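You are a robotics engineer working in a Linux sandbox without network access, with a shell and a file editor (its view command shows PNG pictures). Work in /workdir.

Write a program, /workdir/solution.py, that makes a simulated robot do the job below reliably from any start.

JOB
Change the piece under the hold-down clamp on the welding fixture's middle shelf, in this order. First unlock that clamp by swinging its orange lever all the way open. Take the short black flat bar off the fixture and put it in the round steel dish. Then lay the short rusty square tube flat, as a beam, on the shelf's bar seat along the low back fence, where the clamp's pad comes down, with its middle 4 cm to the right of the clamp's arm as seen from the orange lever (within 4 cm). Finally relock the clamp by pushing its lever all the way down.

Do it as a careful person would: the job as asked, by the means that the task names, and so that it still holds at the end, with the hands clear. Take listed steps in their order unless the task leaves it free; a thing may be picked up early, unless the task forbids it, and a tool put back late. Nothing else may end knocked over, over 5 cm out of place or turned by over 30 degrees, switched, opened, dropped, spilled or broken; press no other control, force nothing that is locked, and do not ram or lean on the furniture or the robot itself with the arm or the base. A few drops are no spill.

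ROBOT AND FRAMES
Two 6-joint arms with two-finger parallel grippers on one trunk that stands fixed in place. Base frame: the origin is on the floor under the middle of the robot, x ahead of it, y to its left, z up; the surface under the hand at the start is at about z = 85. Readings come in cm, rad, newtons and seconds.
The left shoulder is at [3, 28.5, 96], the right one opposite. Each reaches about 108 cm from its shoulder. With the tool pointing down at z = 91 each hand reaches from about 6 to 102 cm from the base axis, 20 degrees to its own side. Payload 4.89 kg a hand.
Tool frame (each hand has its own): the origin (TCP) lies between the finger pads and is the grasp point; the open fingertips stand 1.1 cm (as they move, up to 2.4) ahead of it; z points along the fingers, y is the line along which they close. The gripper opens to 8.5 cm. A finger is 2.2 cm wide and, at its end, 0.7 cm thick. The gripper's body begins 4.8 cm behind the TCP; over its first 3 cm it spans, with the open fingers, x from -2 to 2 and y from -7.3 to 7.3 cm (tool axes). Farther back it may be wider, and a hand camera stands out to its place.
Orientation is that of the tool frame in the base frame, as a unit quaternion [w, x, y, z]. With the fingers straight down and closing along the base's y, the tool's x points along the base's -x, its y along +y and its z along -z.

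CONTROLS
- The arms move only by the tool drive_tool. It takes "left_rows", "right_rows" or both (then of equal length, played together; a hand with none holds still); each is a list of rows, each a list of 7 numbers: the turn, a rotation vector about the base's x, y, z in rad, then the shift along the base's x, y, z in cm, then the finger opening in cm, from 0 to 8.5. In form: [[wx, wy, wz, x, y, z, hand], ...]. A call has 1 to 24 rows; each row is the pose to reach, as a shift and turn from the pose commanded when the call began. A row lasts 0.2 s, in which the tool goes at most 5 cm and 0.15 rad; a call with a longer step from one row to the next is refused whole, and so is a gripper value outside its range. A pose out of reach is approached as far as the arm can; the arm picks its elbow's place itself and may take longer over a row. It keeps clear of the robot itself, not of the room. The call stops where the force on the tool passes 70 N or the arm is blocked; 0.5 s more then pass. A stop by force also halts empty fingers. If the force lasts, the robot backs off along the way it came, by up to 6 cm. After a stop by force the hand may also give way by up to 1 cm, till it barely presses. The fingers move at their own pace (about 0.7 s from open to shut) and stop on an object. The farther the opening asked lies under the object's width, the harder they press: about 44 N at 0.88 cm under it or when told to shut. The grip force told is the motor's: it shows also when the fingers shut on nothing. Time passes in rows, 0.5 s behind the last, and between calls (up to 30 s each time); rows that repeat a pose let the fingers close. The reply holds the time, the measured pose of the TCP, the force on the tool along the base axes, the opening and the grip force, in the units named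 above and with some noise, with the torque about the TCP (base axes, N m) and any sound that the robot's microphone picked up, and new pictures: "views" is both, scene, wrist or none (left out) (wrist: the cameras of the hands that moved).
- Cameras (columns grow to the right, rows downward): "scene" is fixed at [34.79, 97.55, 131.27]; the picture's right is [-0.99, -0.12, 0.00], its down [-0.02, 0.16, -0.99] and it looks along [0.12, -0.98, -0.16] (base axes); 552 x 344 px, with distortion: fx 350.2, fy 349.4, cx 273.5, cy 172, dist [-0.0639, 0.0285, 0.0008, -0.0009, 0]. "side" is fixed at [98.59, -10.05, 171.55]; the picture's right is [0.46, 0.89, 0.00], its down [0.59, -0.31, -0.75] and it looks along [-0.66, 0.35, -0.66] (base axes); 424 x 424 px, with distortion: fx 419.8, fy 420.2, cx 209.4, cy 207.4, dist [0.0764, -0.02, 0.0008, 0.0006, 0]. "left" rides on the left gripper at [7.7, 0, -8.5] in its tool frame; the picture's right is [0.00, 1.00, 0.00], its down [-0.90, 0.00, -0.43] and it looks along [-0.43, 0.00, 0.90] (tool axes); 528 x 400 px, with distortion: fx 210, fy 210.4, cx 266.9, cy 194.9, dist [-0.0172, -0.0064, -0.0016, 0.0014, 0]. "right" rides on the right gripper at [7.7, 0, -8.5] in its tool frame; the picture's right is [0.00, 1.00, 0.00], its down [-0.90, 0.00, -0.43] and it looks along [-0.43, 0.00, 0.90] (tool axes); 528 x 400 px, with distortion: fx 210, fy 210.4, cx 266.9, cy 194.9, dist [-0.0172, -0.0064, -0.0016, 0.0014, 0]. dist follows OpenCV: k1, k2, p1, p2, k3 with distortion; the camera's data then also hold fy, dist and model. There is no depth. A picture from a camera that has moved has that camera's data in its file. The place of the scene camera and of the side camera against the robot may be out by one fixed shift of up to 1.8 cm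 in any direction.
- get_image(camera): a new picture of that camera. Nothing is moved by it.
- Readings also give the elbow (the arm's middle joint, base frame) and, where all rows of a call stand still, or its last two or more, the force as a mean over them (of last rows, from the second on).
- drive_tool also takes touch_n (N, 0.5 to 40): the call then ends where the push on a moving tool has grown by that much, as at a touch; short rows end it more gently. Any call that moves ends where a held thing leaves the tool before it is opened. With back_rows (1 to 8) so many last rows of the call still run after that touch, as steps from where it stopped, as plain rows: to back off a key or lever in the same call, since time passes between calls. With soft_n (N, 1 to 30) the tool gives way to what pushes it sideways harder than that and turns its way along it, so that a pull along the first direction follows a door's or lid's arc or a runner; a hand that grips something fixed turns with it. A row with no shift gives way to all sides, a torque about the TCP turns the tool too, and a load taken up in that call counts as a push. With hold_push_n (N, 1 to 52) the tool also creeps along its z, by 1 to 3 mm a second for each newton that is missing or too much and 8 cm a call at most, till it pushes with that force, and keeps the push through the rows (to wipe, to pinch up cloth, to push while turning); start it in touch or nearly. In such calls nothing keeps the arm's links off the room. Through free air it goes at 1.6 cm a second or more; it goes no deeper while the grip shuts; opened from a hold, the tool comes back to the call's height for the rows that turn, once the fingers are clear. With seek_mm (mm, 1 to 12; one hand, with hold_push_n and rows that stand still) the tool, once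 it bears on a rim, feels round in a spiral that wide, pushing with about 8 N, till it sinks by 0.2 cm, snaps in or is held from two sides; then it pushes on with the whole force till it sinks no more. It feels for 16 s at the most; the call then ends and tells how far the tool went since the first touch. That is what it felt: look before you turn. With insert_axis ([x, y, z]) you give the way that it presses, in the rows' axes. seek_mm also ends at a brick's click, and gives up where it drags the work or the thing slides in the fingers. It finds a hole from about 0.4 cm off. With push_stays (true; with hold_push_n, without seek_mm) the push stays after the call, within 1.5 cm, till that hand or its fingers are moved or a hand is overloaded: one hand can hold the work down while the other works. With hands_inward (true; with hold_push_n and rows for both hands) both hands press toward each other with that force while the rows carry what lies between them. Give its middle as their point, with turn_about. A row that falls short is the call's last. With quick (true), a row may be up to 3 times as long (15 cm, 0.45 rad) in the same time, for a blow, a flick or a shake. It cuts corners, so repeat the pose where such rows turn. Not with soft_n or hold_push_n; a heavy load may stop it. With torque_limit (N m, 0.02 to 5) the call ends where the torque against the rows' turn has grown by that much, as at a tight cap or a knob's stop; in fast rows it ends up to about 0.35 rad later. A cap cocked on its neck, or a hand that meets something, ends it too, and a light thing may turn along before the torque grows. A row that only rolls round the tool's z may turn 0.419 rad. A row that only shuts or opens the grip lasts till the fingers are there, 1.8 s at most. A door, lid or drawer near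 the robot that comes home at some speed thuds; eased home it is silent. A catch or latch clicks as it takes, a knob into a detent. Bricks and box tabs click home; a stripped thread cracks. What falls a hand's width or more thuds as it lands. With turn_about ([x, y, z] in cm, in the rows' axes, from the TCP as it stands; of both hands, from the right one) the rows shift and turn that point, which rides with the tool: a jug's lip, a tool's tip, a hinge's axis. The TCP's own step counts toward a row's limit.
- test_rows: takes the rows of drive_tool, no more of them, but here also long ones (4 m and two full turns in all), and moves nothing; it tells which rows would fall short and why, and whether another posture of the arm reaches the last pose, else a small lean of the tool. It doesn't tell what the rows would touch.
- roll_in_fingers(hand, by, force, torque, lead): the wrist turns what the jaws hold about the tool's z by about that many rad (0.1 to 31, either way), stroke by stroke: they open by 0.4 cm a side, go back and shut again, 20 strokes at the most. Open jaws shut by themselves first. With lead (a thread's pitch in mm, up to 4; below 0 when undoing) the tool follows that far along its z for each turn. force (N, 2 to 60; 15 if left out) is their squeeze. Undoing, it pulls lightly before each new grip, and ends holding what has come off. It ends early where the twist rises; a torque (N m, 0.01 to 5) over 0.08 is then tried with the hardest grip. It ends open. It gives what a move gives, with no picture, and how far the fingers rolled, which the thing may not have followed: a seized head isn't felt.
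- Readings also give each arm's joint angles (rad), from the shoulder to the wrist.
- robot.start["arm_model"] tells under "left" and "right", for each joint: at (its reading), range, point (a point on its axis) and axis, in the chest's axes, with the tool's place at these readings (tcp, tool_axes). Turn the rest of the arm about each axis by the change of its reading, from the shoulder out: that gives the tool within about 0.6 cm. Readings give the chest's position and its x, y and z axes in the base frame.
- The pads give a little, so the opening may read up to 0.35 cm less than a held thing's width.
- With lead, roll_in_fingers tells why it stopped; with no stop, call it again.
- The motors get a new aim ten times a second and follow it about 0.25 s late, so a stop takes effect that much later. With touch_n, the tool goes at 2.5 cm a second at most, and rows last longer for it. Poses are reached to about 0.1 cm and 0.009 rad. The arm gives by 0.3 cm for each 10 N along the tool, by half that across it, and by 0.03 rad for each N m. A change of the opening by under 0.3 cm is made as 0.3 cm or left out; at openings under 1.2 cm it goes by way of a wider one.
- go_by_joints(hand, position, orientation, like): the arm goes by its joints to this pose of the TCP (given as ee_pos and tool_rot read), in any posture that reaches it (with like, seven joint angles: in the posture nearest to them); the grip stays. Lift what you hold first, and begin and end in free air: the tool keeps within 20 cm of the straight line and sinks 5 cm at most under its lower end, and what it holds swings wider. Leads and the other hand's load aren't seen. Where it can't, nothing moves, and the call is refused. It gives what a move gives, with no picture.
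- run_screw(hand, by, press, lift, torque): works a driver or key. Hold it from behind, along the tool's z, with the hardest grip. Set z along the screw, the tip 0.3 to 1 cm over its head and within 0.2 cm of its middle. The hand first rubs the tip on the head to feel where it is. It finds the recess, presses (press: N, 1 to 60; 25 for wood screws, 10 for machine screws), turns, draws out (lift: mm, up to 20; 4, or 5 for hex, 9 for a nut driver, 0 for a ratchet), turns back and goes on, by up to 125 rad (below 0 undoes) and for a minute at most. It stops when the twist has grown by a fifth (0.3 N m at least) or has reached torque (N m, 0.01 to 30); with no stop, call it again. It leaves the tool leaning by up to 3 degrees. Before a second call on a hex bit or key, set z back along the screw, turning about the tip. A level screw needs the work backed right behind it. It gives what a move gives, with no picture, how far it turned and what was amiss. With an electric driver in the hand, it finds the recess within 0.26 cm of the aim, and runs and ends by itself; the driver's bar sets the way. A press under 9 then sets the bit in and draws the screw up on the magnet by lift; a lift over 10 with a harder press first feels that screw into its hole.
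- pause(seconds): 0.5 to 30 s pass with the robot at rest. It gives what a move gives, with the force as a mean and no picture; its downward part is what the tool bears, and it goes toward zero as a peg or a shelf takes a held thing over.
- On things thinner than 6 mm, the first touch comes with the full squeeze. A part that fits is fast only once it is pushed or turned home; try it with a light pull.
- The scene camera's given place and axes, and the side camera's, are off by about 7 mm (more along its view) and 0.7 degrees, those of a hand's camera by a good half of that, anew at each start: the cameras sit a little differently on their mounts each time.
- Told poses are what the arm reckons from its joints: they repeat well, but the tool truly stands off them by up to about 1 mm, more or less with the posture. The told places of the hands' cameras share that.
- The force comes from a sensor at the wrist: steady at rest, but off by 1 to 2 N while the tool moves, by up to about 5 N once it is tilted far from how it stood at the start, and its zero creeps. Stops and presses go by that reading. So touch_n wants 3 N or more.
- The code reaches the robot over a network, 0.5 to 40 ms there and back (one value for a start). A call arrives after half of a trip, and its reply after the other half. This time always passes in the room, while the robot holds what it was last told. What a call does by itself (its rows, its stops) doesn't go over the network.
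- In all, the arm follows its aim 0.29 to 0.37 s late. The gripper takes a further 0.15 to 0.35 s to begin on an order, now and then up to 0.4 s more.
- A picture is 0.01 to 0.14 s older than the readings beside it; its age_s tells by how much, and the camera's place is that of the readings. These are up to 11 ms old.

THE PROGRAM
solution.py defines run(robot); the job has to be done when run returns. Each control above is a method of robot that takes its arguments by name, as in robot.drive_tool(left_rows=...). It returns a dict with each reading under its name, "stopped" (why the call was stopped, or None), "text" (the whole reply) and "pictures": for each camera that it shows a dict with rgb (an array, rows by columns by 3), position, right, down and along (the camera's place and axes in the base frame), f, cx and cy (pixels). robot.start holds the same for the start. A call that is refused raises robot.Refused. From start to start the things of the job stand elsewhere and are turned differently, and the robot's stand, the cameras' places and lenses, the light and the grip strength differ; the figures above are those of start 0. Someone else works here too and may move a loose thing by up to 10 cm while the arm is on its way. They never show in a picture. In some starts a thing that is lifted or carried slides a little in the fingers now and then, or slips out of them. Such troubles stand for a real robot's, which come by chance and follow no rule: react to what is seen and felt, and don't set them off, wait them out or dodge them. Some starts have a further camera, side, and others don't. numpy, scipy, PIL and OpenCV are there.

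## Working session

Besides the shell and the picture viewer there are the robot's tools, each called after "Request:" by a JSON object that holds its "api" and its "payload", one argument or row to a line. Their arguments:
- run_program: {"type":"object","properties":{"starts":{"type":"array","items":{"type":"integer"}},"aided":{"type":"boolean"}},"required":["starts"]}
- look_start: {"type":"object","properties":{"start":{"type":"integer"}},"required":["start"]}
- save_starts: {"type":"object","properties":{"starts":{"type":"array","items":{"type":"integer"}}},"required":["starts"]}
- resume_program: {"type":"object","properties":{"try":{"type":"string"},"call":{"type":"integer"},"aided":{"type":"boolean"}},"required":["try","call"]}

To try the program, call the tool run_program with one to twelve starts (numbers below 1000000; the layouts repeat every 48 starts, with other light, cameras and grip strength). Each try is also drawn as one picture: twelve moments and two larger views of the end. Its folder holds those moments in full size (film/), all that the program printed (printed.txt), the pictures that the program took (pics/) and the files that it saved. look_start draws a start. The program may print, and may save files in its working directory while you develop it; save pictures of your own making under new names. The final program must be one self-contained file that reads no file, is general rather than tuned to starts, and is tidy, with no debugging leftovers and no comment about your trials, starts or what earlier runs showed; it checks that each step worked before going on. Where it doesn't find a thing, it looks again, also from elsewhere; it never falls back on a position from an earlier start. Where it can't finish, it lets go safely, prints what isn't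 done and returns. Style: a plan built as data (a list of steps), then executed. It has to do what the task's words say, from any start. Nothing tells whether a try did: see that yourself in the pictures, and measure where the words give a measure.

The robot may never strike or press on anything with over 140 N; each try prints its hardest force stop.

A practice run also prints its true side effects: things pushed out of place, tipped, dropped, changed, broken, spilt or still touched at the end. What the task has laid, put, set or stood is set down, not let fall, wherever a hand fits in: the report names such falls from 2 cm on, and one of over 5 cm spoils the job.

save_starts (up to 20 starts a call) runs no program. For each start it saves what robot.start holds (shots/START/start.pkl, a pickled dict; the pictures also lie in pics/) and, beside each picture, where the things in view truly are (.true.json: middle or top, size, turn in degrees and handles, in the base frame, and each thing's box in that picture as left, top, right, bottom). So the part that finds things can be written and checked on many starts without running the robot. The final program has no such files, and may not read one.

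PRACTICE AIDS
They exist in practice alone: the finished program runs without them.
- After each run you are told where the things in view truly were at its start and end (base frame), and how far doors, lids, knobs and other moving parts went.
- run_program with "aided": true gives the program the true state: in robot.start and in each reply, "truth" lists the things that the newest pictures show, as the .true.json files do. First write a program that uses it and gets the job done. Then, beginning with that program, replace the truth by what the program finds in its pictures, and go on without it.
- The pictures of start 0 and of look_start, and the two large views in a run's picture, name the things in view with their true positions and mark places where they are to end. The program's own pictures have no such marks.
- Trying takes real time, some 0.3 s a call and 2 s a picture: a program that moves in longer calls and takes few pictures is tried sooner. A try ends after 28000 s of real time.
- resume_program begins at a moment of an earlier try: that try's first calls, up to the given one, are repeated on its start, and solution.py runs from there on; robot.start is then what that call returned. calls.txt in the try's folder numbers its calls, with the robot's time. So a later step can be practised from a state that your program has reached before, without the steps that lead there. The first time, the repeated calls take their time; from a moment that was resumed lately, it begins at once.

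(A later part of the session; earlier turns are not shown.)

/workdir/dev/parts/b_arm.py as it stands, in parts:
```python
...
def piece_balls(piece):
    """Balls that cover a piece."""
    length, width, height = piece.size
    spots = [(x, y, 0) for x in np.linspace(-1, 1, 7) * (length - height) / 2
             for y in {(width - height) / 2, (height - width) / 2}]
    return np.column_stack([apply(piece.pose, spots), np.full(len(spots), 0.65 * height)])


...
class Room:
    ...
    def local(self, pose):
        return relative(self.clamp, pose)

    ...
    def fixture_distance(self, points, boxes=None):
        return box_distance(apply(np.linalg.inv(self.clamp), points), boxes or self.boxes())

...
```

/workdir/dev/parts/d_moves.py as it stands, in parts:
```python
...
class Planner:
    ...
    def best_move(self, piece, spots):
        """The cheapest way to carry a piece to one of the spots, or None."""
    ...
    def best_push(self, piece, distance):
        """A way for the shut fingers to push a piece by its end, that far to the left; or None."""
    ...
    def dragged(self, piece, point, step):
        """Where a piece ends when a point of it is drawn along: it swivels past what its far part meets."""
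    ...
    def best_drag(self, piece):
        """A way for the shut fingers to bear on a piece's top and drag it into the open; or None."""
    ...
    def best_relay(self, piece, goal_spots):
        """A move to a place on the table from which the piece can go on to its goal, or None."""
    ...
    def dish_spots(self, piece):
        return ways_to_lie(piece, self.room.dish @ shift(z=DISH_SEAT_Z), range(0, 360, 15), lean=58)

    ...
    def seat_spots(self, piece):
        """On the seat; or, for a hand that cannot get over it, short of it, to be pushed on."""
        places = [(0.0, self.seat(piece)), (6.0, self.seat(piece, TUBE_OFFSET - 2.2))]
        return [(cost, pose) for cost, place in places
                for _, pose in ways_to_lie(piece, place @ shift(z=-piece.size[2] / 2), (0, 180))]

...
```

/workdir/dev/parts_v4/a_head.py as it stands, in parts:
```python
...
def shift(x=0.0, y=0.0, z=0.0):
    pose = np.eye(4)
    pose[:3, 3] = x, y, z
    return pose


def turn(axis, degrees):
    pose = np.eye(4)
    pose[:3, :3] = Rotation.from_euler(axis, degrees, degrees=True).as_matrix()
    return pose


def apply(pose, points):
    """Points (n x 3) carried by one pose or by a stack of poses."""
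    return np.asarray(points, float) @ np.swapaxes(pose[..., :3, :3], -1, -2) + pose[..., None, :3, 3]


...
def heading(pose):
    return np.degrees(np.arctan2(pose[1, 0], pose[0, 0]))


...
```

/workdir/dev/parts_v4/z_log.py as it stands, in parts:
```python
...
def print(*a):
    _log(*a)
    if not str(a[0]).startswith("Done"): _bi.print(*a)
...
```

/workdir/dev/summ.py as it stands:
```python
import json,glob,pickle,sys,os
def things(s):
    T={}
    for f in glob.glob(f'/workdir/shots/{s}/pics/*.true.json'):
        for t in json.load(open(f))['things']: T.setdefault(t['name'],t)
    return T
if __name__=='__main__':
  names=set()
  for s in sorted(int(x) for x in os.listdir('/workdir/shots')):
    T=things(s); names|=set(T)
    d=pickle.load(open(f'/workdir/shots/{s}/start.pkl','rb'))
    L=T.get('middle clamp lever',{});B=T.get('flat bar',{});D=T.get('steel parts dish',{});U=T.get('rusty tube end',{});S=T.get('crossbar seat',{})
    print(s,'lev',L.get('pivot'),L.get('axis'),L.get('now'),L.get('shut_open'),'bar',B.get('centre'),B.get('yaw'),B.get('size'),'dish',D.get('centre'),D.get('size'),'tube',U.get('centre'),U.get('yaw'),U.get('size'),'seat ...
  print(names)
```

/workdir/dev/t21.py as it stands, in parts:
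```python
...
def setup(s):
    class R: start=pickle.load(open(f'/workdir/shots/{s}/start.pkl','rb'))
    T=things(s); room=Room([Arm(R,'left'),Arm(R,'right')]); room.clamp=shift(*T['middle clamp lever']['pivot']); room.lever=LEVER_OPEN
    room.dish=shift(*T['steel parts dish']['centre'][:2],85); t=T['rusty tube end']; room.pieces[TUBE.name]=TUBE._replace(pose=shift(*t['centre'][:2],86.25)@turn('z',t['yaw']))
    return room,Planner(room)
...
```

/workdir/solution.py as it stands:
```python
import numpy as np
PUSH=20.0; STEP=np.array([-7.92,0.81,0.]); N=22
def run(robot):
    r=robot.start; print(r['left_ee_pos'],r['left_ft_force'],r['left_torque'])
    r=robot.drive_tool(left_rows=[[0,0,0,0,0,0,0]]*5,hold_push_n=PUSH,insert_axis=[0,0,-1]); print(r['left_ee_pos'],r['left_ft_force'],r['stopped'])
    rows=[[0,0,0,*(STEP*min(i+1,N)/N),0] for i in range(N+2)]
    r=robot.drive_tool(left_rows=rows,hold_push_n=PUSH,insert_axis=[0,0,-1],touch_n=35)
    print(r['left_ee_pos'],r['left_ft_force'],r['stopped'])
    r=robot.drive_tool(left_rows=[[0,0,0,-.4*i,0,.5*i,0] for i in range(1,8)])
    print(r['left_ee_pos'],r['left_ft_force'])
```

```bash
cd /workdir/dev && export OMP_NUM_THREADS=1 OPENBLAS_NUM_THREADS=1 && cat t21.py | head -30; cat > t31.py <<'EOF'
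"""can pieces that lie askew on the shelf be got back?"""
import sys; sys.path.insert(0,'/workdir/dev')
from t21 import *
from multiprocessing import Pool
def case(k):
    rng=np.random.default_rng(k); s=int(rng.integers(48)); room,pl=setup(s); P=(BAR,TUBE)[k%2]
    if P is TUBE: room.pieces.clear()
    while True:
        x,y,a=rng.uniform(4,11),rng.uniform(-8,0),90+rng.normal(0,20)
        p=P._replace(pose=room.clamp@shift(x,y,SHELF_TOP+P.size[2]/2)@turn('z',a)); b=piece_balls(p)
        if (room.fixture_distance(b[:,:3],[bx for bx in FIXTURE_BOXES if bx[5]>SHELF_TOP+.1])>b[:,3]*.8).all(): break
    t=time.time(); res='stuck'; tr=[]
    for n in range(7):
        room.pieces[p.name]=p
        spots=pl.dish_spots(p) if P is BAR else pl.seat_spots(p)
        if pl.best_move(p,spots): res='ok'; break
        dist=min(SHELF_RIGHT + 1.55 - room.local(p.pose)[1, 3], 0.0)
        push=abs(dist)>.5 and pl.best_push(p,np.clip(dist,-6,6))
        if push:
            p=p._replace(pose=shift(*(push.way[2]-push.way[1])[:3,3]*abs(dist)/(abs(dist)+2))@p.pose); tr.append('push'); continue
        if pl.best_relay(p,spots): res='ok'; tr.append('relay'); break
        d=pl.best_drag(p)
        if d is None: res='none'; break
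        pt=apply(d.way[1],[(0,0,2.4)])[0]; q=pl.dragged(p,pt,(d.way[2]-d.way[1])[:3,3]*(1,1,0)); l=room.local(q)
        p=p._replace(pose=q); tr.append((round(l[0,3],1),round(l[1,3],1),round(heading(l)))); pl.doubt+=.15
    return res,f"{res} k{k} s{s} px{room.clamp[0,3]:.0f} {P.name} {x:.1f},{y:.1f},{a:.0f} {tr} {time.time()-t:.0f}s"
if __name__=='__main__':
  with Pool(2) as p:
    R=[]
    for r,txt in p.imap(case,eval(sys.argv[1])):
        R.append(r)
        if r!='ok' or len(sys.argv)>2: print(txt,flush=True)
    print({k:R.count(k) for k in set(R)})
EOF
time python t31.py 'range(120)'
```

```text
import sys,time; sys.path.insert(0,'/workdir/dev')
from data import *
from summ import things
G={}; load_code(G); globals().update(G)
def setup(s):
    class R: start=pickle.load(open(f'/workdir/shots/{s}/start.pkl','rb'))
    T=things(s); room=Room([Arm(R,'left'),Arm(R,'right')]); room.clamp=shift(*T['middle clamp lever']['pivot']); room.lever=LEVER_OPEN
    room.dish=shift(*T['steel parts dish']['centre'][:2],85); t=T['rusty tube end']; room.pieces[TUBE.name]=TUBE._replace(pose=shift(*t['centre'][:2],86.25)@turn('z',t['yaw']))
    return room,Planner(room)
if __name__=='__main__':
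  for s,x,y,a in eval(sys.argv[1]):
    room,pl=setup(s); p=BAR._replace(pose=room.clamp@shift(x,y,-32.3)@turn('z',a)); room.pieces[p.name]=p
    t=time.time(); d=pl.best_drag(p)
    print(s,x,y,a,d and (d.arm.side,room.local(d.way[1]@shift(z=2.4))[:2,3],(d.way[2]-d.way[1])[:2,3]),round(time.time()-t,1))
none k2 s40 px85 flat bar 6.1,-1.5,41 [(np.float64(8.7), np.float64(-6.4), 73)] 1s
none k11 s6 px80 square tube 7.5,-3.2,80 ['push', (np.float64(8.5), np.float64(-6.3), 80)] 1s
none k39 s46 px80 square tube 7.8,-6.9,73 [(np.float64(8.5), np.float64(-6.3), 73)] 1s
none k57 s3 px85 square tube 7.3,-1.3,117 ['push', (np.float64(8.5), np.float64(-6.3), 117)] 1s
none k97 s6 px80 square tube 7.0,-3.8,70 ['push', (np.float64(8.5), np.float64(-6.3), 70)] 1s
{'none': 5, 'ok': 115}
real	0m48.715s
user	1m35.015s
sys	0m0.422s
```

```bash
cd /workdir && cat dev/drop.sh dev/parts/z_drop.py dev/build.py && python dev/build.py check
```

```text
cd /workdir; sed "s/DROPSPEC/$1/" dev/parts/z_drop.py > dev/parts/z_x.py; python dev/build.py check z_x


# ================= DEV DROP: lets the piece fall once at a chosen point of its carry
_DROP = dict(DROPSPEC)
_play0 = Arm.play
def _play(self, poses, **options):
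    if self.load is None or self.load.name not in _DROP or _ROOM[0].clamp is None or self.width < 1: return _play0(self, poses, **options)
    if not isinstance(_DROP[self.load.name], float):
        lo, hi = _DROP[self.load.name]; g = np.random.default_rng(int(abs(self.robot.start["left_ee_pos"][0] * 1e4 + self.robot.start["right_ee_pos"][1] * 1e2)))
        _DROP[self.load.name] = float(g.uniform(lo, hi))
    way = np.cumsum(gap(np.array([self.aim] + list(poses[:-1])), np.array(poses))[0]); left = _DROP[self.load.name]
    if way[-1] < left:
        _DROP[self.load.name] = float(left - way[-1]); return _play0(self, poses, **options)
    k = int(np.argmax(way >= left)); del _DROP[self.load.name]
    _play0(self, poses[:k + 1]); _log("    INJECT drop of", self.load.name, "at", _loc(self.pose @ self.load.pose))
    self.opening = self.width + 1.5; _play0(self, [self.aim] * 4); self.opening = 0.0; _play0(self, [self.aim] * 5); self.aim = self.pose
    return "the held thing left the tool"
Arm.play = _play
import sys
mode=sys.argv[1]
P=['a_head','b_arm','c_view']+(['c_vision'] if mode!='oracle' else [])+['d_moves','e_eyes','f_job']
if mode!='final': P+=['z_log']
if mode=='oracle': P+=['z_oracle']
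if mode=='check': P+=['z_check']
P+=sys.argv[2:]
s=''.join(open(f'/workdir/dev/parts/{p}.py').read() for p in P)
if mode=='oracle': s='CLEAR, FAINT = 0.36, 0.21\n'+s
if mode=='final': s=''.join(l for l in s.splitlines(True) if not l.lstrip().startswith('DEBUG'))
compile(s,'solution.py','exec'); open('/workdir/solution.py','w').write(s); print(len(s.splitlines()),'lines')
1897 lines
```

Request:
{"api": "run_program", "payload": {
  "starts": [2006,2010,2011,2012],
  "aided": true
}}

```text
start 2006: the program ran to its end; ended at 256 s after 105 calls; force stops 0; side effects: none; picture: runs/030_start2006/film.png
truly, at the start (base frame, cm): middle clamp lever middle [47.8, 18.8, 116.8], turned to -0.0 degrees (shut 0.0, open 58.0); flat bar middle [64.0, 15.0, 112.9], turned -90.0 degrees; steel parts dish middle [36.2, -12.8, 87.1], turned 22.0 degrees; rusty tube end middle [29.7, 19.1, 86.3], turned 61.0 degrees; crossbar seat top [65.4, 20.1, 112.3], turned -90.0 degrees; right clamp bar middle [61.3, -11.0, 138.7], turned to 0.0 degrees (shut -1.0, open 82.0); right push clamp plunger middle [66.1, -10.6, 133.5], slid to 0.0 (shut -0.1, open 1.4); right push clamp lever middle [64.7, -18.6, 133.5], turned to 0.0 degrees (shut 0.0, open 98.0); middle clamp bar middle [61.4, 18.8, 118.2], turned to -0.0 degrees (shut -1.0, open 82.0); left clamp bar middle [61.3, 51.2, 138.1], turned to 0.0 degrees (shut -1.0, open 82.0); right clamp lever middle [62.9, -24.5, 138.7], turned to -0.0 degrees (shut 0.0, open 58.0); left push clamp lever middle [62.1, 53.6, 133.6], turned to 98.0 degrees (shut 0.0, open 98.0); left push clamp plunger middle [66.1, 52.0, 133.6], slid to 1.21 (shut -0.1, open 1.4); foot plate middle [65.9, -7.6, 104.8], turned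 -90.0 degrees; welding fixture middle [63.7, 19.8, 115.6], turned -90.0 degrees
truly, at the end (base frame, cm): middle clamp lever middle [47.8, 18.8, 116.8], turned to -0.0 degrees (shut 0.0, open 58.0); flat bar middle [36.1, -12.8, 87.3], turned -165.0 degrees; steel parts dish middle [36.2, -12.8, 87.1], turned 22.0 degrees; rusty tube end middle [65.3, 14.8, 113.6], turned 90.0 degrees; crossbar seat top [65.4, 20.1, 112.3], turned -90.0 degrees; left clamp bar middle [61.3, 51.2, 138.1], turned to -0.0 degrees (shut -1.0, open 82.0); left push clamp lever middle [62.1, 53.6, 133.6], turned to 98.0 degrees (shut 0.0, open 98.0); right clamp lever middle [62.9, -24.5, 138.7], turned to 0.0 degrees (shut 0.0, open 58.0); foot plate middle [32.4, -45.0, 91.3], turned -90.0 degrees; right push clamp lever middle [64.7, -18.6, 133.5], turned to 0.0 degrees (shut 0.0, open 98.0); foot plate middle [33.3, -45.2, 90.7], turned -90.0 degrees; foot plate middle [65.4, 46.8, 104.8], turned -90.0 degrees; middle clamp bar middle [61.4, 18.8, 118.2], turned to 0.0 degrees (shut -1.0, open 82.0); foot plate middle [33.0, -45.2, 90.1], turned -90.0 degrees; foot plate middle [32.5, -45.1, 89.5], turned -88.0 degrees
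truly, parts that move: middle clamp lever turns from 0 (shut) to 58 (open) degrees: -0 at the start, -0 to 58 on the way, -0 at the end; right clamp bar turns from -1 (shut) to 82 (open) degrees: 0 at the start, 0 to 0 on the way, -0 at the end; right push clamp plunger slides from -1 (shut) to 14 (open) mm: 0 at the start, 0 to 0 on the way, 0 at the end; right push clamp lever turns from 0 (shut) to 98 (open) degrees: 0 at the start, 0 to 0 on the way, 0 at the end; middle clamp bar turns from -1 (shut) to 82 (open) degrees: -0 at the start, -0 to 79.8 on the way, 0 at the end; left clamp bar turns from -1 (shut) to 82 (open) degrees: 0 at the start, 0 to 0 on the way, -0 at the end; right clamp lever turns from 0 (shut) to 58 (open) degrees: -0 at the start, -0 to -0 on the way, 0 at the end; left push clamp lever turns from 0 (shut) to 98 (open) degrees: 98 at the start, 98 to 98 on the way, 98 at the end
clock 255.7 calls 105 cpu 30.9

start 2010: the program ran to its end; ended at 256 s after 107 calls; force stops 0; side effects: none; picture: runs/030_start2010/film.png
truly, at the start (base frame, cm): middle clamp lever middle [47.8, 23.8, 116.8], turned to -0.0 degrees (shut 0.0, open 58.0); flat bar middle [64.0, 20.0, 112.9], turned -90.0 degrees; steel parts dish middle [37.5, -19.3, 87.1], turned -54.0 degrees; rusty tube end middle [38.4, 14.0, 86.3], turned -15.0 degrees; crossbar seat top [65.4, 25.1, 112.3], turned -90.0 degrees; right clamp bar middle [61.3, -6.0, 138.7], turned to 0.0 degrees (shut -1.0, open 82.0); right push clamp lever middle [64.7, -13.6, 133.5], turned to 0.0 degrees (shut 0.0, open 98.0); right clamp lever middle [62.9, -19.5, 138.7], turned to -0.0 degrees (shut 0.0, open 58.0); middle clamp bar middle [61.4, 23.8, 118.2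], turned to -0.0 degrees (shut -1.0, open 82.0); left clamp bar middle [61.3, 56.2, 138.1], turned to 0.0 degrees (shut -1.0, open 82.0); left push clamp lever middle [62.1, 58.6, 133.6], turned to 98.0 degrees (shut 0.0, open 98.0); left push clamp plunger middle [66.1, 57.0, 133.6], slid to 1.21 (shut -0.1, open 1.4); foot plate middle [65.9, -2.6, 104.8], turned -90.0 degrees
truly, at the end (base frame, cm): middle clamp lever middle [47.8, 23.8, 116.8], turned to -0.0 degrees (shut 0.0, open 58.0); flat bar middle [37.5, -19.1, 87.3], turned 118.0 degrees; steel parts dish middle [37.4, -19.2, 87.1], turned -55.0 degrees; rusty tube end middle [65.3, 20.0, 113.6], turned 90.0 degrees; crossbar seat top [65.4, 25.1, 112.3], turned -90.0 degrees; left clamp bar middle [61.3, 56.2, 138.1], turned to -0.0 degrees (shut -1.0, open 82.0); left push clamp lever middle [62.1, 58.6, 133.6], turned to 98.0 degrees (shut 0.0, open 98.0); left clamp lever middle [62.9, 69.7, 138.1], turned to -0.0 degrees (shut 0.0, open 58.0); middle clamp bar middle [61.4, 23.8, 118.2], turned to 0.0 degrees (shut -1.0, open 82.0); right clamp lever middle [62.9, -19.5, 138.7], turned to 0.0 degrees (shut 0.0, open 58.0); foot plate middle [32.4, -40.0, 91.3], turned -90.0 degrees; foot plate middle [65.4, 51.8, 104.8], turned -90.0 degrees; foot plate middle [33.3, -40.2, 90.7], turned -90.0 degrees; foot plate middle [33.0, -40.2, 90.1], turned -90.0 degrees
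truly, parts that move: middle clamp lever turns from 0 (shut) to 58 (open) degrees: -0 at the start, -0 to 57.8 on the way, -0 at the end; right clamp bar turns from -1 (shut) to 82 (open) degrees: 0 at the start, 0 to 0 on the way, -0 at the end; right push clamp lever turns from 0 (shut) to 98 (open) degrees: 0 at the start, 0 to 0 on the way, 0 at the end; right clamp lever turns from 0 (shut) to 58 (open) degrees: -0 at the start, -0 to -0 on the way, 0 at the end; middle clamp bar turns from -1 (shut) to 82 (open) degrees: -0 at the start, -0 to 79.1 on the way, 0 at the end; left clamp bar turns from -1 (shut) to 82 (open) degrees: 0 at the start, 0 to 0 on the way, -0 at the end; left push clamp lever turns from 0 (shut) to 98 (open) degrees: 98 at the start, 98 to 98 on the way, 98 at the end; left push clamp plunger slides from -1 (shut) to 14 (open) mm: 12.1 at the start, 12.1 to 12.1 on the way, 12.1 at the end
clock 255.9 calls 107 cpu 31.2

start 2011: the program ran to its end; ended at 502 s after 193 calls; force stops 0; side effects: none; picture: runs/030_start2011/film.png
truly, at the start (base frame, cm): middle clamp lever middle [62.8, 18.8, 116.8], turned to -0.0 degrees (shut 0.0, open 58.0); flat bar middle [79.0, 15.0, 112.9], turned -90.0 degrees; steel parts dish middle [50.9, -16.2, 87.1], turned -180.0 degrees; rusty tube end middle [54.0, 7.8, 86.3], turned -38.0 degrees; crossbar seat top [80.4, 20.1, 112.3], turned -90.0 degrees; right clamp bar middle [76.3, -11.0, 138.7], turned to 0.0 degrees (shut -1.0, open 82.0); right clamp lever middle [77.9, -24.5, 138.7], turned to -0.0 degrees (shut 0.0, open 58.0); right push clamp lever middle [79.7, -18.6, 133.5], turned to 0.0 degrees (shut 0.0, open 98.0); right push clamp plunger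 middle [81.1, -10.6, 133.5], slid to 0.0 (shut -0.1, open 1.4)
truly, at the end (base frame, cm): middle clamp lever middle [62.8, 18.8, 116.8], turned to -0.0 degrees (shut 0.0, open 58.0); flat bar middle [51.0, -16.3, 87.2], turned -61.0 degrees; steel parts dish middle [50.9, -16.3, 87.1], turned -179.0 degrees; rusty tube end middle [80.3, 14.7, 113.6], turned 90.0 degrees; crossbar seat top [80.4, 20.1, 112.3], turned -90.0 degrees; left clamp bar middle [76.3, 51.2, 138.1], turned to -0.0 degrees (shut -1.0, open 82.0); left push clamp lever middle [77.1, 53.6, 133.6], turned to 98.0 degrees (shut 0.0, open 98.0)
truly, parts that move: middle clamp lever turns from 0 (shut) to 58 (open) degrees: -0 at the start, -0 to 57.9 on the way, -0 at the end; right clamp bar turns from -1 (shut) to 82 (open) degrees: 0 at the start, 0 to 0 on the way, -0 at the end; right clamp lever turns from 0 (shut) to 58 (open) degrees: -0 at the start, -0 to -0 on the way, 0 at the end; right push clamp lever turns from 0 (shut) to 98 (open) degrees: 0 at the start, 0 to 0 on the way, 0 at the end; right push clamp plunger slides from -1 (shut) to 14 (open) mm: 0 at the start, 0 to 0 on the way, -0 at the end; middle clamp bar turns from -1 (shut) to 82 (open) degrees: -0 at the start, -0 to 79.5 on the way, 0 at the end; left clamp bar turns from -1 (shut) to 82 (open) degrees: 0 at the start, 0 to 0 on the way, -0 at the end; left push clamp plunger slides from -1 (shut) to 14 (open) mm: 12.1 at the start, 12.1 to 12.1 on the way, 12.1 at the end
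Trying to lay the tube on the bar seat: the left arm was held up: stopped in row 15 (left hand): the held thing left the tool; the commanded pose is now the measured one.
The square tube slipped out of the left hand.
Trying to lay the tube on the bar seat: the hand touched something on its way to the square tube.
clock 501.5 calls 193 cpu 71.9

start 2012: the program ran to its end; ended at 267 s after 107 calls; force stops 0; side effects: none; picture: runs/030_start2012/film.png
truly, at the start (base frame, cm): middle clamp lever middle [47.8, 13.8, 116.8], turned to -0.0 degrees (shut 0.0, open 58.0); flat bar middle [64.0, 10.0, 112.9], turned -90.0 degrees; steel parts dish middle [34.7, -17.2, 87.1], turned -55.0 degrees; rusty tube end middle [33.3, 10.1, 86.3], turned -59.0 degrees; crossbar seat top [65.4, 15.1, 112.3], turned -90.0 degrees; right clamp bar middle [61.3, -16.0, 138.7], turned to 0.0 degrees (shut -1.0, open 82.0); right push clamp lever middle [64.7, -23.6, 133.5], turned to 0.0 degrees (shut 0.0, open 98.0); right clamp lever middle [62.9, -29.5, 138.7], turned to -0.0 degrees (shut 0.0, open 58.0); middle clamp bar middle [61.4, 13.8, 118.2], turned to -0.0 degrees (shut -1.0, open 82.0); left clamp bar middle [61.3, 46.2, 138.1], turned to 0.0 degrees (shut -1.0, open 82.0); left push clamp lever middle [62.1, 48.6, 133.6], turned to 98.0 degrees (shut 0.0, open 98.0); left push clamp plunger middle [66.1, 47.0, 133.6], slid to 1.21 (shut -0.1, open 1.4); foot plate middle [65.9, -12.6, 104.8], turned -90.0 degrees
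truly, at the end (base frame, cm): middle clamp lever middle [47.8, 13.8, 116.8], turned to -0.0 degrees (shut 0.0, open 58.0); flat bar middle [34.7, -17.2, 87.4], turned 120.0 degrees; steel parts dish middle [34.7, -17.2, 87.1], turned -55.0 degrees; rusty tube end middle [65.3, 9.8, 113.6], turned -90.0 degrees; crossbar seat top [65.4, 15.1, 112.3], turned -90.0 degrees; left clamp bar middle [61.3, 46.2, 138.1], turned to -0.0 degrees (shut -1.0, open 82.0); left push clamp lever middle [62.1, 48.6, 133.6], turned to 98.0 degrees (shut 0.0, open 98.0); left clamp lever middle [62.9, 59.7, 138.1], turned to 0.0 degrees (shut 0.0, open 58.0); right clamp lever middle [62.9, -29.5, 138.7], turned to 0.0 degrees (shut 0.0, open 58.0); foot plate middle [32.4, -50.0, 91.3], turned -90.0 degrees; foot plate middle [33.3, -50.2, 90.7], turned -90.0 degrees; foot plate middle [33.0, -50.2, 90.1], turned -90.0 degrees; foot plate middle [65.4, 41.8, 104.8], turned -90.0 degrees; foot plate middle [32.5, -50.1, 89.5], turned -88.0 degrees
truly, parts that move: middle clamp lever turns from 0 (shut) to 58 (open) degrees: -0 at the start, -0 to 57.7 on the way, -0 at the end; right clamp bar turns from -1 (shut) to 82 (open) degrees: 0 at the start, 0 to 0 on the way, -0 at the end; right push clamp lever turns from 0 (shut) to 98 (open) degrees: 0 at the start, 0 to 0 on the way, 0 at the end; right clamp lever turns from 0 (shut) to 58 (open) degrees: -0 at the start, -0 to -0 on the way, 0 at the end; middle clamp bar turns from -1 (shut) to 82 (open) degrees: -0 at the start, -0 to 78.8 on the way, 0 at the end; left clamp bar turns from -1 (shut) to 82 (open) degrees: 0 at the start, 0 to 0 on the way, -0 at the end; left push clamp lever turns from 0 (shut) to 98 (open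) degrees: 98 at the start, 98 to 98 on the way, 98 at the end; left push clamp plunger slides from -1 (shut) to 14 (open) mm: 12.1 at the start, 12.1 to 12.1 on the way, 12.1 at the end
clock 267.0 calls 107 cpu 33.8
```

```bash
cd /workdir && grep -v route runs/030_start2011/log.txt | cut -c1-190 | sed -n '/Done: put the flat/,/Done: lay/p' | grep -v "look \["; grep -h -E "V (held|dish)" runs/030_*/log.txt | cut -c1-150
```

```text
Done: put the flat bar in the dish.
    travel [58] left at [-15.33 -11.08 -15.25] err [-0.   -0.03  0.02] F [-0.2  0.2 -0.1] w 8.47 z [-0. -0. -1.] clk 141.5
  V piece BAD square tube (array([-15.95, -10.77, -32.85]), 141) err [-0.21  0.45 -0.05 -0.63] [0.36 0.31] true (array([-16.06, -11.25, -32.8 ]), -38.0, 0)
    LIFT square tube [-15.95 -10.77 -32.85] left grip [-3.5   0.    1.49] z [-0.17  0.   -0.98] spot [10.48 -4.   -5.55]
    travel [61] left at [-13.6  -12.65 -22.45] err [-0.02  0.01 -0.05] F [0.  0.4 0.6] w 4.67 z [ 0.14 -0.11 -0.98] clk 150.9
  V piece  square tube (array([-16.01, -11.23, -32.85]), 142) err [ 0.02  0.04 -0.05  0.23] [0.49 0.32] true (array([-16.06, -11.25, -32.8 ]), -38.0, 0)
    feel False [64] left at [-13.64 -13.05 -28.75] err [-0.02  0.04 -0.05] F [ 0.33 -0.15  0.89] w 4.67
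    feel False [65] left at [-13.3  -13.34 -31.39] err [-0.05  0.03 -0.03] F [ 0.11 -0.02  0.93] w 4.67
    fingers 0.0 [67] left at [-13.29 -13.34 -31.38] err [-0.04  0.03 -0.02] F [-0.06  0.03  1.37] w 2.55 ff 28.6
    feel False [69] left at [-13.32 -13.32 -28.71] err [-0.07  0.05 -0.05] F [ 0.03 -0.22 -1.25] w 2.55
    feel False [70] left at [-13.29 -13.35 -22.39] err [-0.04  0.02 -0.03] F [ 0.21  0.04 -1.45] w 2.55
      [72] stop: stopped in row 15 (left hand): the held thing left the tool ['heard: thud'] F [1.2, 0.9, -0.7] at [-11.48 -17.6  -11.2 ]
Trying to lay the tube on the bar seat: the left arm was held up: stopped in row 15 (left hand): the held thing left the tool; the commanded pose is now the measured one.
The square tube slipped out of the left hand.
    travel [75] left at [-27.51   4.32  -3.7 ] err [-0.01  0.04  0.01] F [0.5 0.1 0.4] w 8.53 z [ 0.26  0.   -0.97] clk 182.2
    travel [77] left at [-20.26 -14.01  -2.07] err [-0.04 -0.01 -0.04] F [-0.1  0.2  0.2] w 8.53 z [ 0.01 -0.   -1.  ] clk 185.3
    travel [79] left at [-27.47 -34.33  -3.63] err [ 0.03 -0.05  0.08] F [0.8 0.5 0.8] w 8.53 z [ 0.26 -0.01 -0.97] clk 188.5
    travel [81] left at [ -8.25 -10.21  12.23] err [ 0.01  0.03 -0.05] F [ 1.2  0.2 -0.2] w 8.53 z [ 0.47  0.34 -0.81] clk 197.5
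    travel [83] left at [-4.37 -7.4   7.73] err [ 0.01 -0.03  0.02] F [0.9 0.2 0.1] w 8.53 z [ 0.47  0.34 -0.82] clk 202.3
    travel [86] left at [-15.2   -7.29 -17.29] err [-0.03  0.06 -0.01] F [ 1.5 -0.1  0.6] w 8.53 z [ 0.5  -0.   -0.87] clk 212.7
  V piece BAD square tube (array([ -6.71,  -7.55, -32.85]), 114) err [ 0.1   0.44 -0.05 -1.45] [0.39 0.22] true (array([ -7.16,  -7.65, -32.8 ]), -65.0, 90)
    travel [88] left at [-15.07  -7.13 -17.36] err [ 0.02 -0.06  0.02] F [ 1.3 -0.2  0.7] w 8.53 z [ 0.5  -0.   -0.86] clk 216.6
  V piece  square tube (array([ -6.94,  -7.49, -32.85]), 115) err [-0.06  0.27 -0.05  0.21] [0.36 0.24] true (array([ -7.16,  -7.65, -32.8 ]), -65.0, 90)
    travel [90] left at [-14.76 -12.98 -16.69] err [-0.01  0.02  0.  ] F [ 1.7 -0.5  0.9] w 8.53 z [ 0.71  0.01 -0.7 ] clk 221.0
    travel [92] left at [-14.72  12.03 -16.71] err [ 0.03  0.03 -0.02] F [ 2.  -0.5  0.7] w 8.53 z [ 0.7  -0.01 -0.71] clk 224.2
    travel [94] left at [-15.23  -7.49 -17.23] err [-0.04  0.02  0.05] F [1.6 0.  0.6] w 8.53 z [ 0.5   0.   -0.86] clk 230.0
  V piece BAD square tube (array([ -6.7 ,  -7.53, -32.85]), 113) err [ 0.08  0.47 -0.05 -1.6 ] [0.4  0.21] true (array([ -7.16,  -7.65, -32.8 ]), -65.0, 90)
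    travel [96] left at [-15.01  -7.08 -17.44] err [ 0.06 -0.03 -0.06] F [ 1.6 -0.2  0.8] w 8.53 z [ 0.5   0.   -0.87] clk 233.8
  V piece  square tube (array([ -6.83,  -7.43, -32.85]), 113) err [-0.06  0.39 -0.05 -1.64] [0.35 0.23] true (array([ -7.16,  -7.65, -32.8 ]), -65.0, 90)
    travel [98] left at [-11.85  44.59 -15.29] err [ 0.02  0.   -0.02] F [ 0.  -0.5  0.6] w 8.53 z [ 0. -0. -1.] clk 240.2
  V piece BAD square tube None err None [0.2  0.16] true (array([ -7.16,  -7.65, -32.8 ]), -65.0, 90)
    travel [100] left at [-20.95  45.13 -17.33] err [-0.02  0.06  0.05] F [1.5 0.4 0.8] w 8.53 z [ 0.5  -0.01 -0.87] clk 243.9
  V piece BAD square tube None err None [0.13 0.12] true (array([ -7.16,  -7.65, -32.8 ]), -65.0, 90)
    travel [103] left at [ -4.89 -12.59 -20.3 ] err [-0.05 -0.1  -0.04] F [ 3.6 -1.2  1.5] w 8.53 z [ 0.86 -0.   -0.5 ] clk 251.3
  V piece BAD square tube (array([ 17.8 , -18.52, -31.65]), -169) err [20.39 18.03  1.15 76.18] [0.22 0.19] true (array([ -7.16,  -7.65, -32.8 ]), -65.0, 90)
    travel [106] left at [ -4.5  -14.24 -19.55] err [-0.04  0.08  0.05] F [ 3.3 -1.   1.1] w 8.53 z [ 0.86  0.   -0.5 ] clk 259.3
  V piece BAD square tube None err None [0.19 0.15] true (array([ -7.16,  -7.65, -32.8 ]), -65.0, 90)
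    LIFT square tube [ -6.94  -7.49 -32.85] left grip [ 4.5  -0.    1.58] z [-0.45  0.   -0.89] spot [10.48 -6.2  -5.55]
    travel [109] left at [ -9.36  -2.31 -22.54] err [ 0.02 -0.01  0.03] F [ 1.2 -1.5  1.6] w 4.73 z [ 0.2  -0.41 -0.89] clk 268.3
  V piece  square tube (array([ -6.91,  -7.62, -32.85]), 114) err [ 0.08  0.24 -0.05 -0.85] [0.52 0.39] true (array([ -7.16,  -7.65, -32.8 ]), -65.0, 90)
    feel False [112] left at [ -9.19  -2.48 -28.89] err [ 0.06 -0.08 -0.02] F [ 1.22 -1.15  1.67] w 4.73
    feel False [113] left at [ -8.75  -3.55 -31.34] err [ 0.   -0.04 -0.07] F [ 1.16 -1.02  1.39] w 4.73
    fingers 0.0 [115] left at [ -8.75  -3.55 -31.33] err [ 0.   -0.04 -0.06] F [ 1.14 -1.15  1.59] w 2.55 ff 28.4
    feel False [117] left at [ -8.71  -3.56 -28.6 ] err [ 0.04 -0.05 -0.03] F [ 1.01 -1.23 -0.56] w 2.52
    feel False [118] left at [ -8.69  -3.61 -22.35] err [ 0.06 -0.1  -0.08] F [ 1.11 -1.17 -0.57] w 2.52
    travel [122] left at [  2.44 -15.15  -3.02] err [0.04 0.05 0.03] F [ 5. -2. -1.] w 2.52 z [ 0.89  0.45 -0.  ] clk 303.5
  V held BAD square tube moved [-0.21  0.    0.18] 1.0 err [-0.35 -0.08  0.34] [0.59 0.55]
    feel False [124] left at [  2.25 -15.35  -2.99] err [-0.01  0.09  0.06] F [ 5.53 -2.01 -0.82] w 2.52
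    feel False [125] left at [  8.04 -11.87  -3.51] err [-0.02  0.08  0.04] F [ 5.31 -2.28 -0.75] w 2.52
    feel False [126] left at [  8.1  -10.91  -5.01] err [-0.06  0.04  0.04] F [ 5.21 -2.16 -0.24] w 2.52
      [127] stop: stopped in row 7 (left hand): touch [] F [5.5, -2.1, 1.5] at [  8.1  -10.91  -5.43]
    feel True [127] left at [  8.1  -10.91  -5.43] err [0. 0. 0.] F [ 5.5 -2.1  1.5] w 2.52
      [129] stop: stopped in row 12 (left hand): touch [] F [5.0, -1.6, -0.3] at [  8.87 -10.89  -5.35]
    feel True [129] left at [  8.87 -10.89  -5.35] err [0. 0. 0.] F [ 5.  -1.6 -0.3] w 2.52
    fingers 3.5 [132] left at [  8.79 -10.9   -5.42] err [0. 0. 0.] F [ 5.27 -1.94  1.15] w 3.48 ff 0.1
    feel False [133] left at [  3.29 -13.91  -5.41] err [ 0.01 -0.03  0.04] F [ 5.26 -1.95  0.97] w 3.48
    travel [135] left at [ 6.6  -5.7   8.72] err [-0.05 -0.01 -0.04] F [0.8 0.1 0.3] w 8.53 z [ 0.26  0.   -0.97] clk 334.6
  V piece  square tube (array([10.31, -6.41, -5.55]), -89) err [ 0.15 -0.07 -0.05  0.57] [0.4  0.26] true (array([10.24, -6.56, -5.5 ]), 90.0, 0)
    PUSH square tube [10.31 -6.41 -5.55] 2.81 ('left', 'z', array([ 0.25,  0.05, -0.97]), 'x', array([-0.95, -0.18, -0.26]))
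    travel [137] left at [  7.78 -15.59   2.55] err [0.04 0.1  0.01] F [0.7 0.4 0. ] w 0.0 z [ 0.25  0.05 -0.97] clk 340.1
    feel False [138] left at [  9.31 -15.33  -3.26] err [ 0.05  0.07 -0.  ] F [0.9  0.43 0.42] w 0.0
    feel False [139] left at [  9.26 -10.58  -3.25] err [0.04 0.02 0.01] F [ 0.73 -0.17  0.22] w 0.0
    feel False [140] left at [  9.34 -11.77  -3.32] err [ 0.07  0.01 -0.07] F [0.77 0.3  0.06] w 0.0
    feel False [141] left at [  7.77 -12.06   2.57] err [0.02 0.   0.02] F [0.45 0.36 0.08] w 0.0
    travel [143] left at [ 0.04 -4.64 12.15] err [-0.03  0.04 -0.04] F [ 1.4 -0.1  0.5] w 8.53 z [ 0.51  0.   -0.86] clk 358.8
  V piece  square tube (array([10.3 , -3.04, -5.55]), -91) err [ 0.11  0.04 -0.05 -0.53] [0.6  0.37] true (array([10.34, -3.16, -5.5 ]), 90.0, 0)
    PUSH square tube [10.3  -3.04 -5.55] -1.36 ('left', 'z', array([ 0.54, -0.46, -0.71]), 'x', array([ 0.65,  0.76, -0.  ]))
    travel [148] left at [6.29 9.95 0.62] err [ 0.04 -0.02  0.05] F [ 2.5 -1.6  1.7] w 0.0 z [ 0.54 -0.46 -0.71] clk 374.5
      [149] stop: stopped in row 15 (left hand): touch [] F [1.9, -1.9, 1.9] at [ 9.4   7.28 -3.47]
    feel True [149] left at [ 9.4   7.28 -3.47] err [0. 0. 0.] F [-1.04 -0.15  3.51] w 0.0
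    feel False [150] left at [ 6.25 10.02  0.57] err [ 0.    0.05 -0.  ] F [ 2.51 -1.69  1.63] w 0.0
Trying to lay the tube on the bar seat: the hand touched something on its way to the square tube.
    travel [157] left at [ 3.2  -7.72  6.87] err [ 0.05 -0.03  0.04] F [1.6 0.2 0.1] w 8.53 z [ 0.47  0.34 -0.81] clk 402.5
  V piece  square tube (array([10.35, -2.96, -5.55]), -90) err [ 0.2  -0.01 -0.05 -0.39] [0.64 0.41] true (array([10.34, -3.16, -5.5 ]), 90.0, 0)
    PUSH square tube [10.35 -2.96 -5.55] -1.44 ('left', 'z', array([ 0.55, -0.67, -0.5 ]), 'x', array([-0.32,  0.39, -0.87]))
    travel [162] left at [ 6.09 11.35 -0.74] err [-0.03  0.05 -0.03] F [ 3.2 -3.   2.9] w 0.0 z [ 0.55 -0.66 -0.5 ] clk 420.4
    feel False [163] left at [ 9.38  7.31 -3.75] err [-0.04  0.01 -0.04] F [ 3.46 -2.73  2.62] w 0.0
    feel False [164] left at [ 9.31  3.92 -3.75] err [-0.09  0.06 -0.04] F [ 3.7  -2.14  3.68] w 0.0
    feel False [165] left at [ 9.27  5.15 -3.74] err [-0.05  0.03  0.01] F [ 3.72 -3.12  2.5 ] w 0.0
    feel False [166] left at [ 5.93  9.12 -0.79] err [-0.08 -0.   -0.04] F [ 3.45 -2.95  2.25] w 0.0
    travel [170] left at [ 0.09 -5.35 12.15] err [ 0.03  0.08 -0.02] F [1.6 0.1 0.5] w 8.53 z [ 0.5   0.   -0.87] clk 444.0
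  V piece  square tube (array([10.27, -4.25, -5.55]), -91) err [ 0.11 -0.03 -0.05  0.22] [0.55 0.42] true (array([10.24, -4.36, -5.5 ]), 89.0, 0)
Done: lay the tube on the bar seat.
  V dish  [-18.7  -31.74 -34.1 ] err [-0.08 -0.  ] [0.71 0.71 0.71]
  V held BAD flat bar moved [-0.16  0.    0.1 ] 1.5 err [-0.18 -0.02 -0.41] [0.58 0.36]
  V dish  [-18.57 -31.66 -34.1 ] err [0.05 0.08] [0.52 0.52 0.45]
  V dish  [-18.62 -31.66 -34.1 ] err [-0.    0.07] [0.72 0.72 0.72]
  V held  square tube moved [-0.    0.    2.17] 0.0 err [-0.1  -0.05  0.13] [0.53 0.1 ]
  V dish  [-18.64 -31.65 -34.1 ] err [-0.02  0.08] [0.73 0.56 0.73]
  V dish  [-17.37 -43.12 -34.1 ] err [-0.06  0.14] [0.7 0.7 0.7]
  V held  flat bar moved [-0.05  0.    0.05] 0.5 err [-0.04 -0.01 -0.03] [0.49 0.33]
  V dish  [-17.18 -43.13 -34.1 ] err [0.14 0.13] [0.65 0.65 0.56]
  V dish  [-17.39 -43.03 -34.1 ] err [0.02 0.13] [0.73 0.73 0.73]
  V held  square tube moved [-0.01  0.   -0.02] 0.3 err [-0.01 -0.01 -0.01] [0.62 0.43]
  V dish  [-17.41 -42.99 -34.1 ] err [0.   0.17] [0.69 0.69 0.65]
  V dish  [-19.07 -35.03 -34.1 ] err [0.09 0.22] [0.63 0.63 0.63]
  V held  flat bar moved [-0.04  0.    0.14] 2.1 err [-0.18 -0.1   0.01] [0.71 0.43]
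  V dish  [-19.12 -35.26 -34.1 ] err [ 0.04 -0.01] [0.6  0.41 0.6 ]
  V dish  [-19.   -35.12 -34.1 ] err [0.16 0.23] [0.71 0.71 0.71]
  V held BAD square tube moved [-0.21  0.    0.18] 1.0 err [-0.35 -0.08  0.34] [0.59 0.55]
  V dish  [-18.99 -35.21 -34.1 ] err [0.17 0.14] [0.72 0.72 0.62]
  V dish  [-20.3  -31.11 -34.1 ] err [-0.09  0.03] [0.68 0.68 0.68]
  V held  flat bar moved [0.08 0.   0.51] 7.0 err [-0.05 -0.01  0.05] [0.68 0.35]
  V dish  [-20.17 -31.03 -34.1 ] err [0.04 0.12] [0.66 0.66 0.57]
  V dish  [-20.21 -31.06 -34.1 ] err [0.   0.08] [0.72 0.72 0.61]
  V held  square tube moved [-0.12  0.   -0.01] 0.3 err [-0.1   0.02 -0.06] [0.64 0.54]
  V dish  [-20.2  -31.09 -34.1 ] err [0.01 0.06] [0.72 0.59 0.72]
```

```bash
cd /workdir && ls dev/parts && wc -l dev/parts/*.py && cat dev/build.py && cat dev/drop.sh
```

```text
a_head.py
b_arm.py
c_view.py
c_vision.py
d_moves.py
e_eyes.py
f_job.py
z_check.py
z_drop.py
z_log.py
z_oracle.py
z_x.py
   133 dev/parts/a_head.py
   405 dev/parts/b_arm.py
    90 dev/parts/c_view.py
   400 dev/parts/c_vision.py
   269 dev/parts/d_moves.py
   163 dev/parts/e_eyes.py
   335 dev/parts/f_job.py
    33 dev/parts/z_check.py
    18 dev/parts/z_drop.py
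    69 dev/parts/z_log.py
    41 dev/parts/z_oracle.py
    18 dev/parts/z_x.py
  1974 total
import sys
mode=sys.argv[1]
P=['a_head','b_arm','c_view']+(['c_vision'] if mode!='oracle' else [])+['d_moves','e_eyes','f_job']
if mode!='final': P+=['z_log']
if mode=='oracle': P+=['z_oracle']
if mode=='check': P+=['z_check']
P+=sys.argv[2:]
s=''.join(open(f'/workdir/dev/parts/{p}.py').read() for p in P)
if mode=='oracle': s='CLEAR, FAINT = 0.36, 0.21\n'+s
if mode=='final': s=''.join(l for l in s.splitlines(True) if not l.lstrip().startswith('DEBUG'))
compile(s,'solution.py','exec'); open('/workdir/solution.py','w').write(s); print(len(s.splitlines()),'lines')
cd /workdir; sed "s/DROPSPEC/$1/" dev/parts/z_drop.py > dev/parts/z_x.py; python dev/build.py check z_x
```

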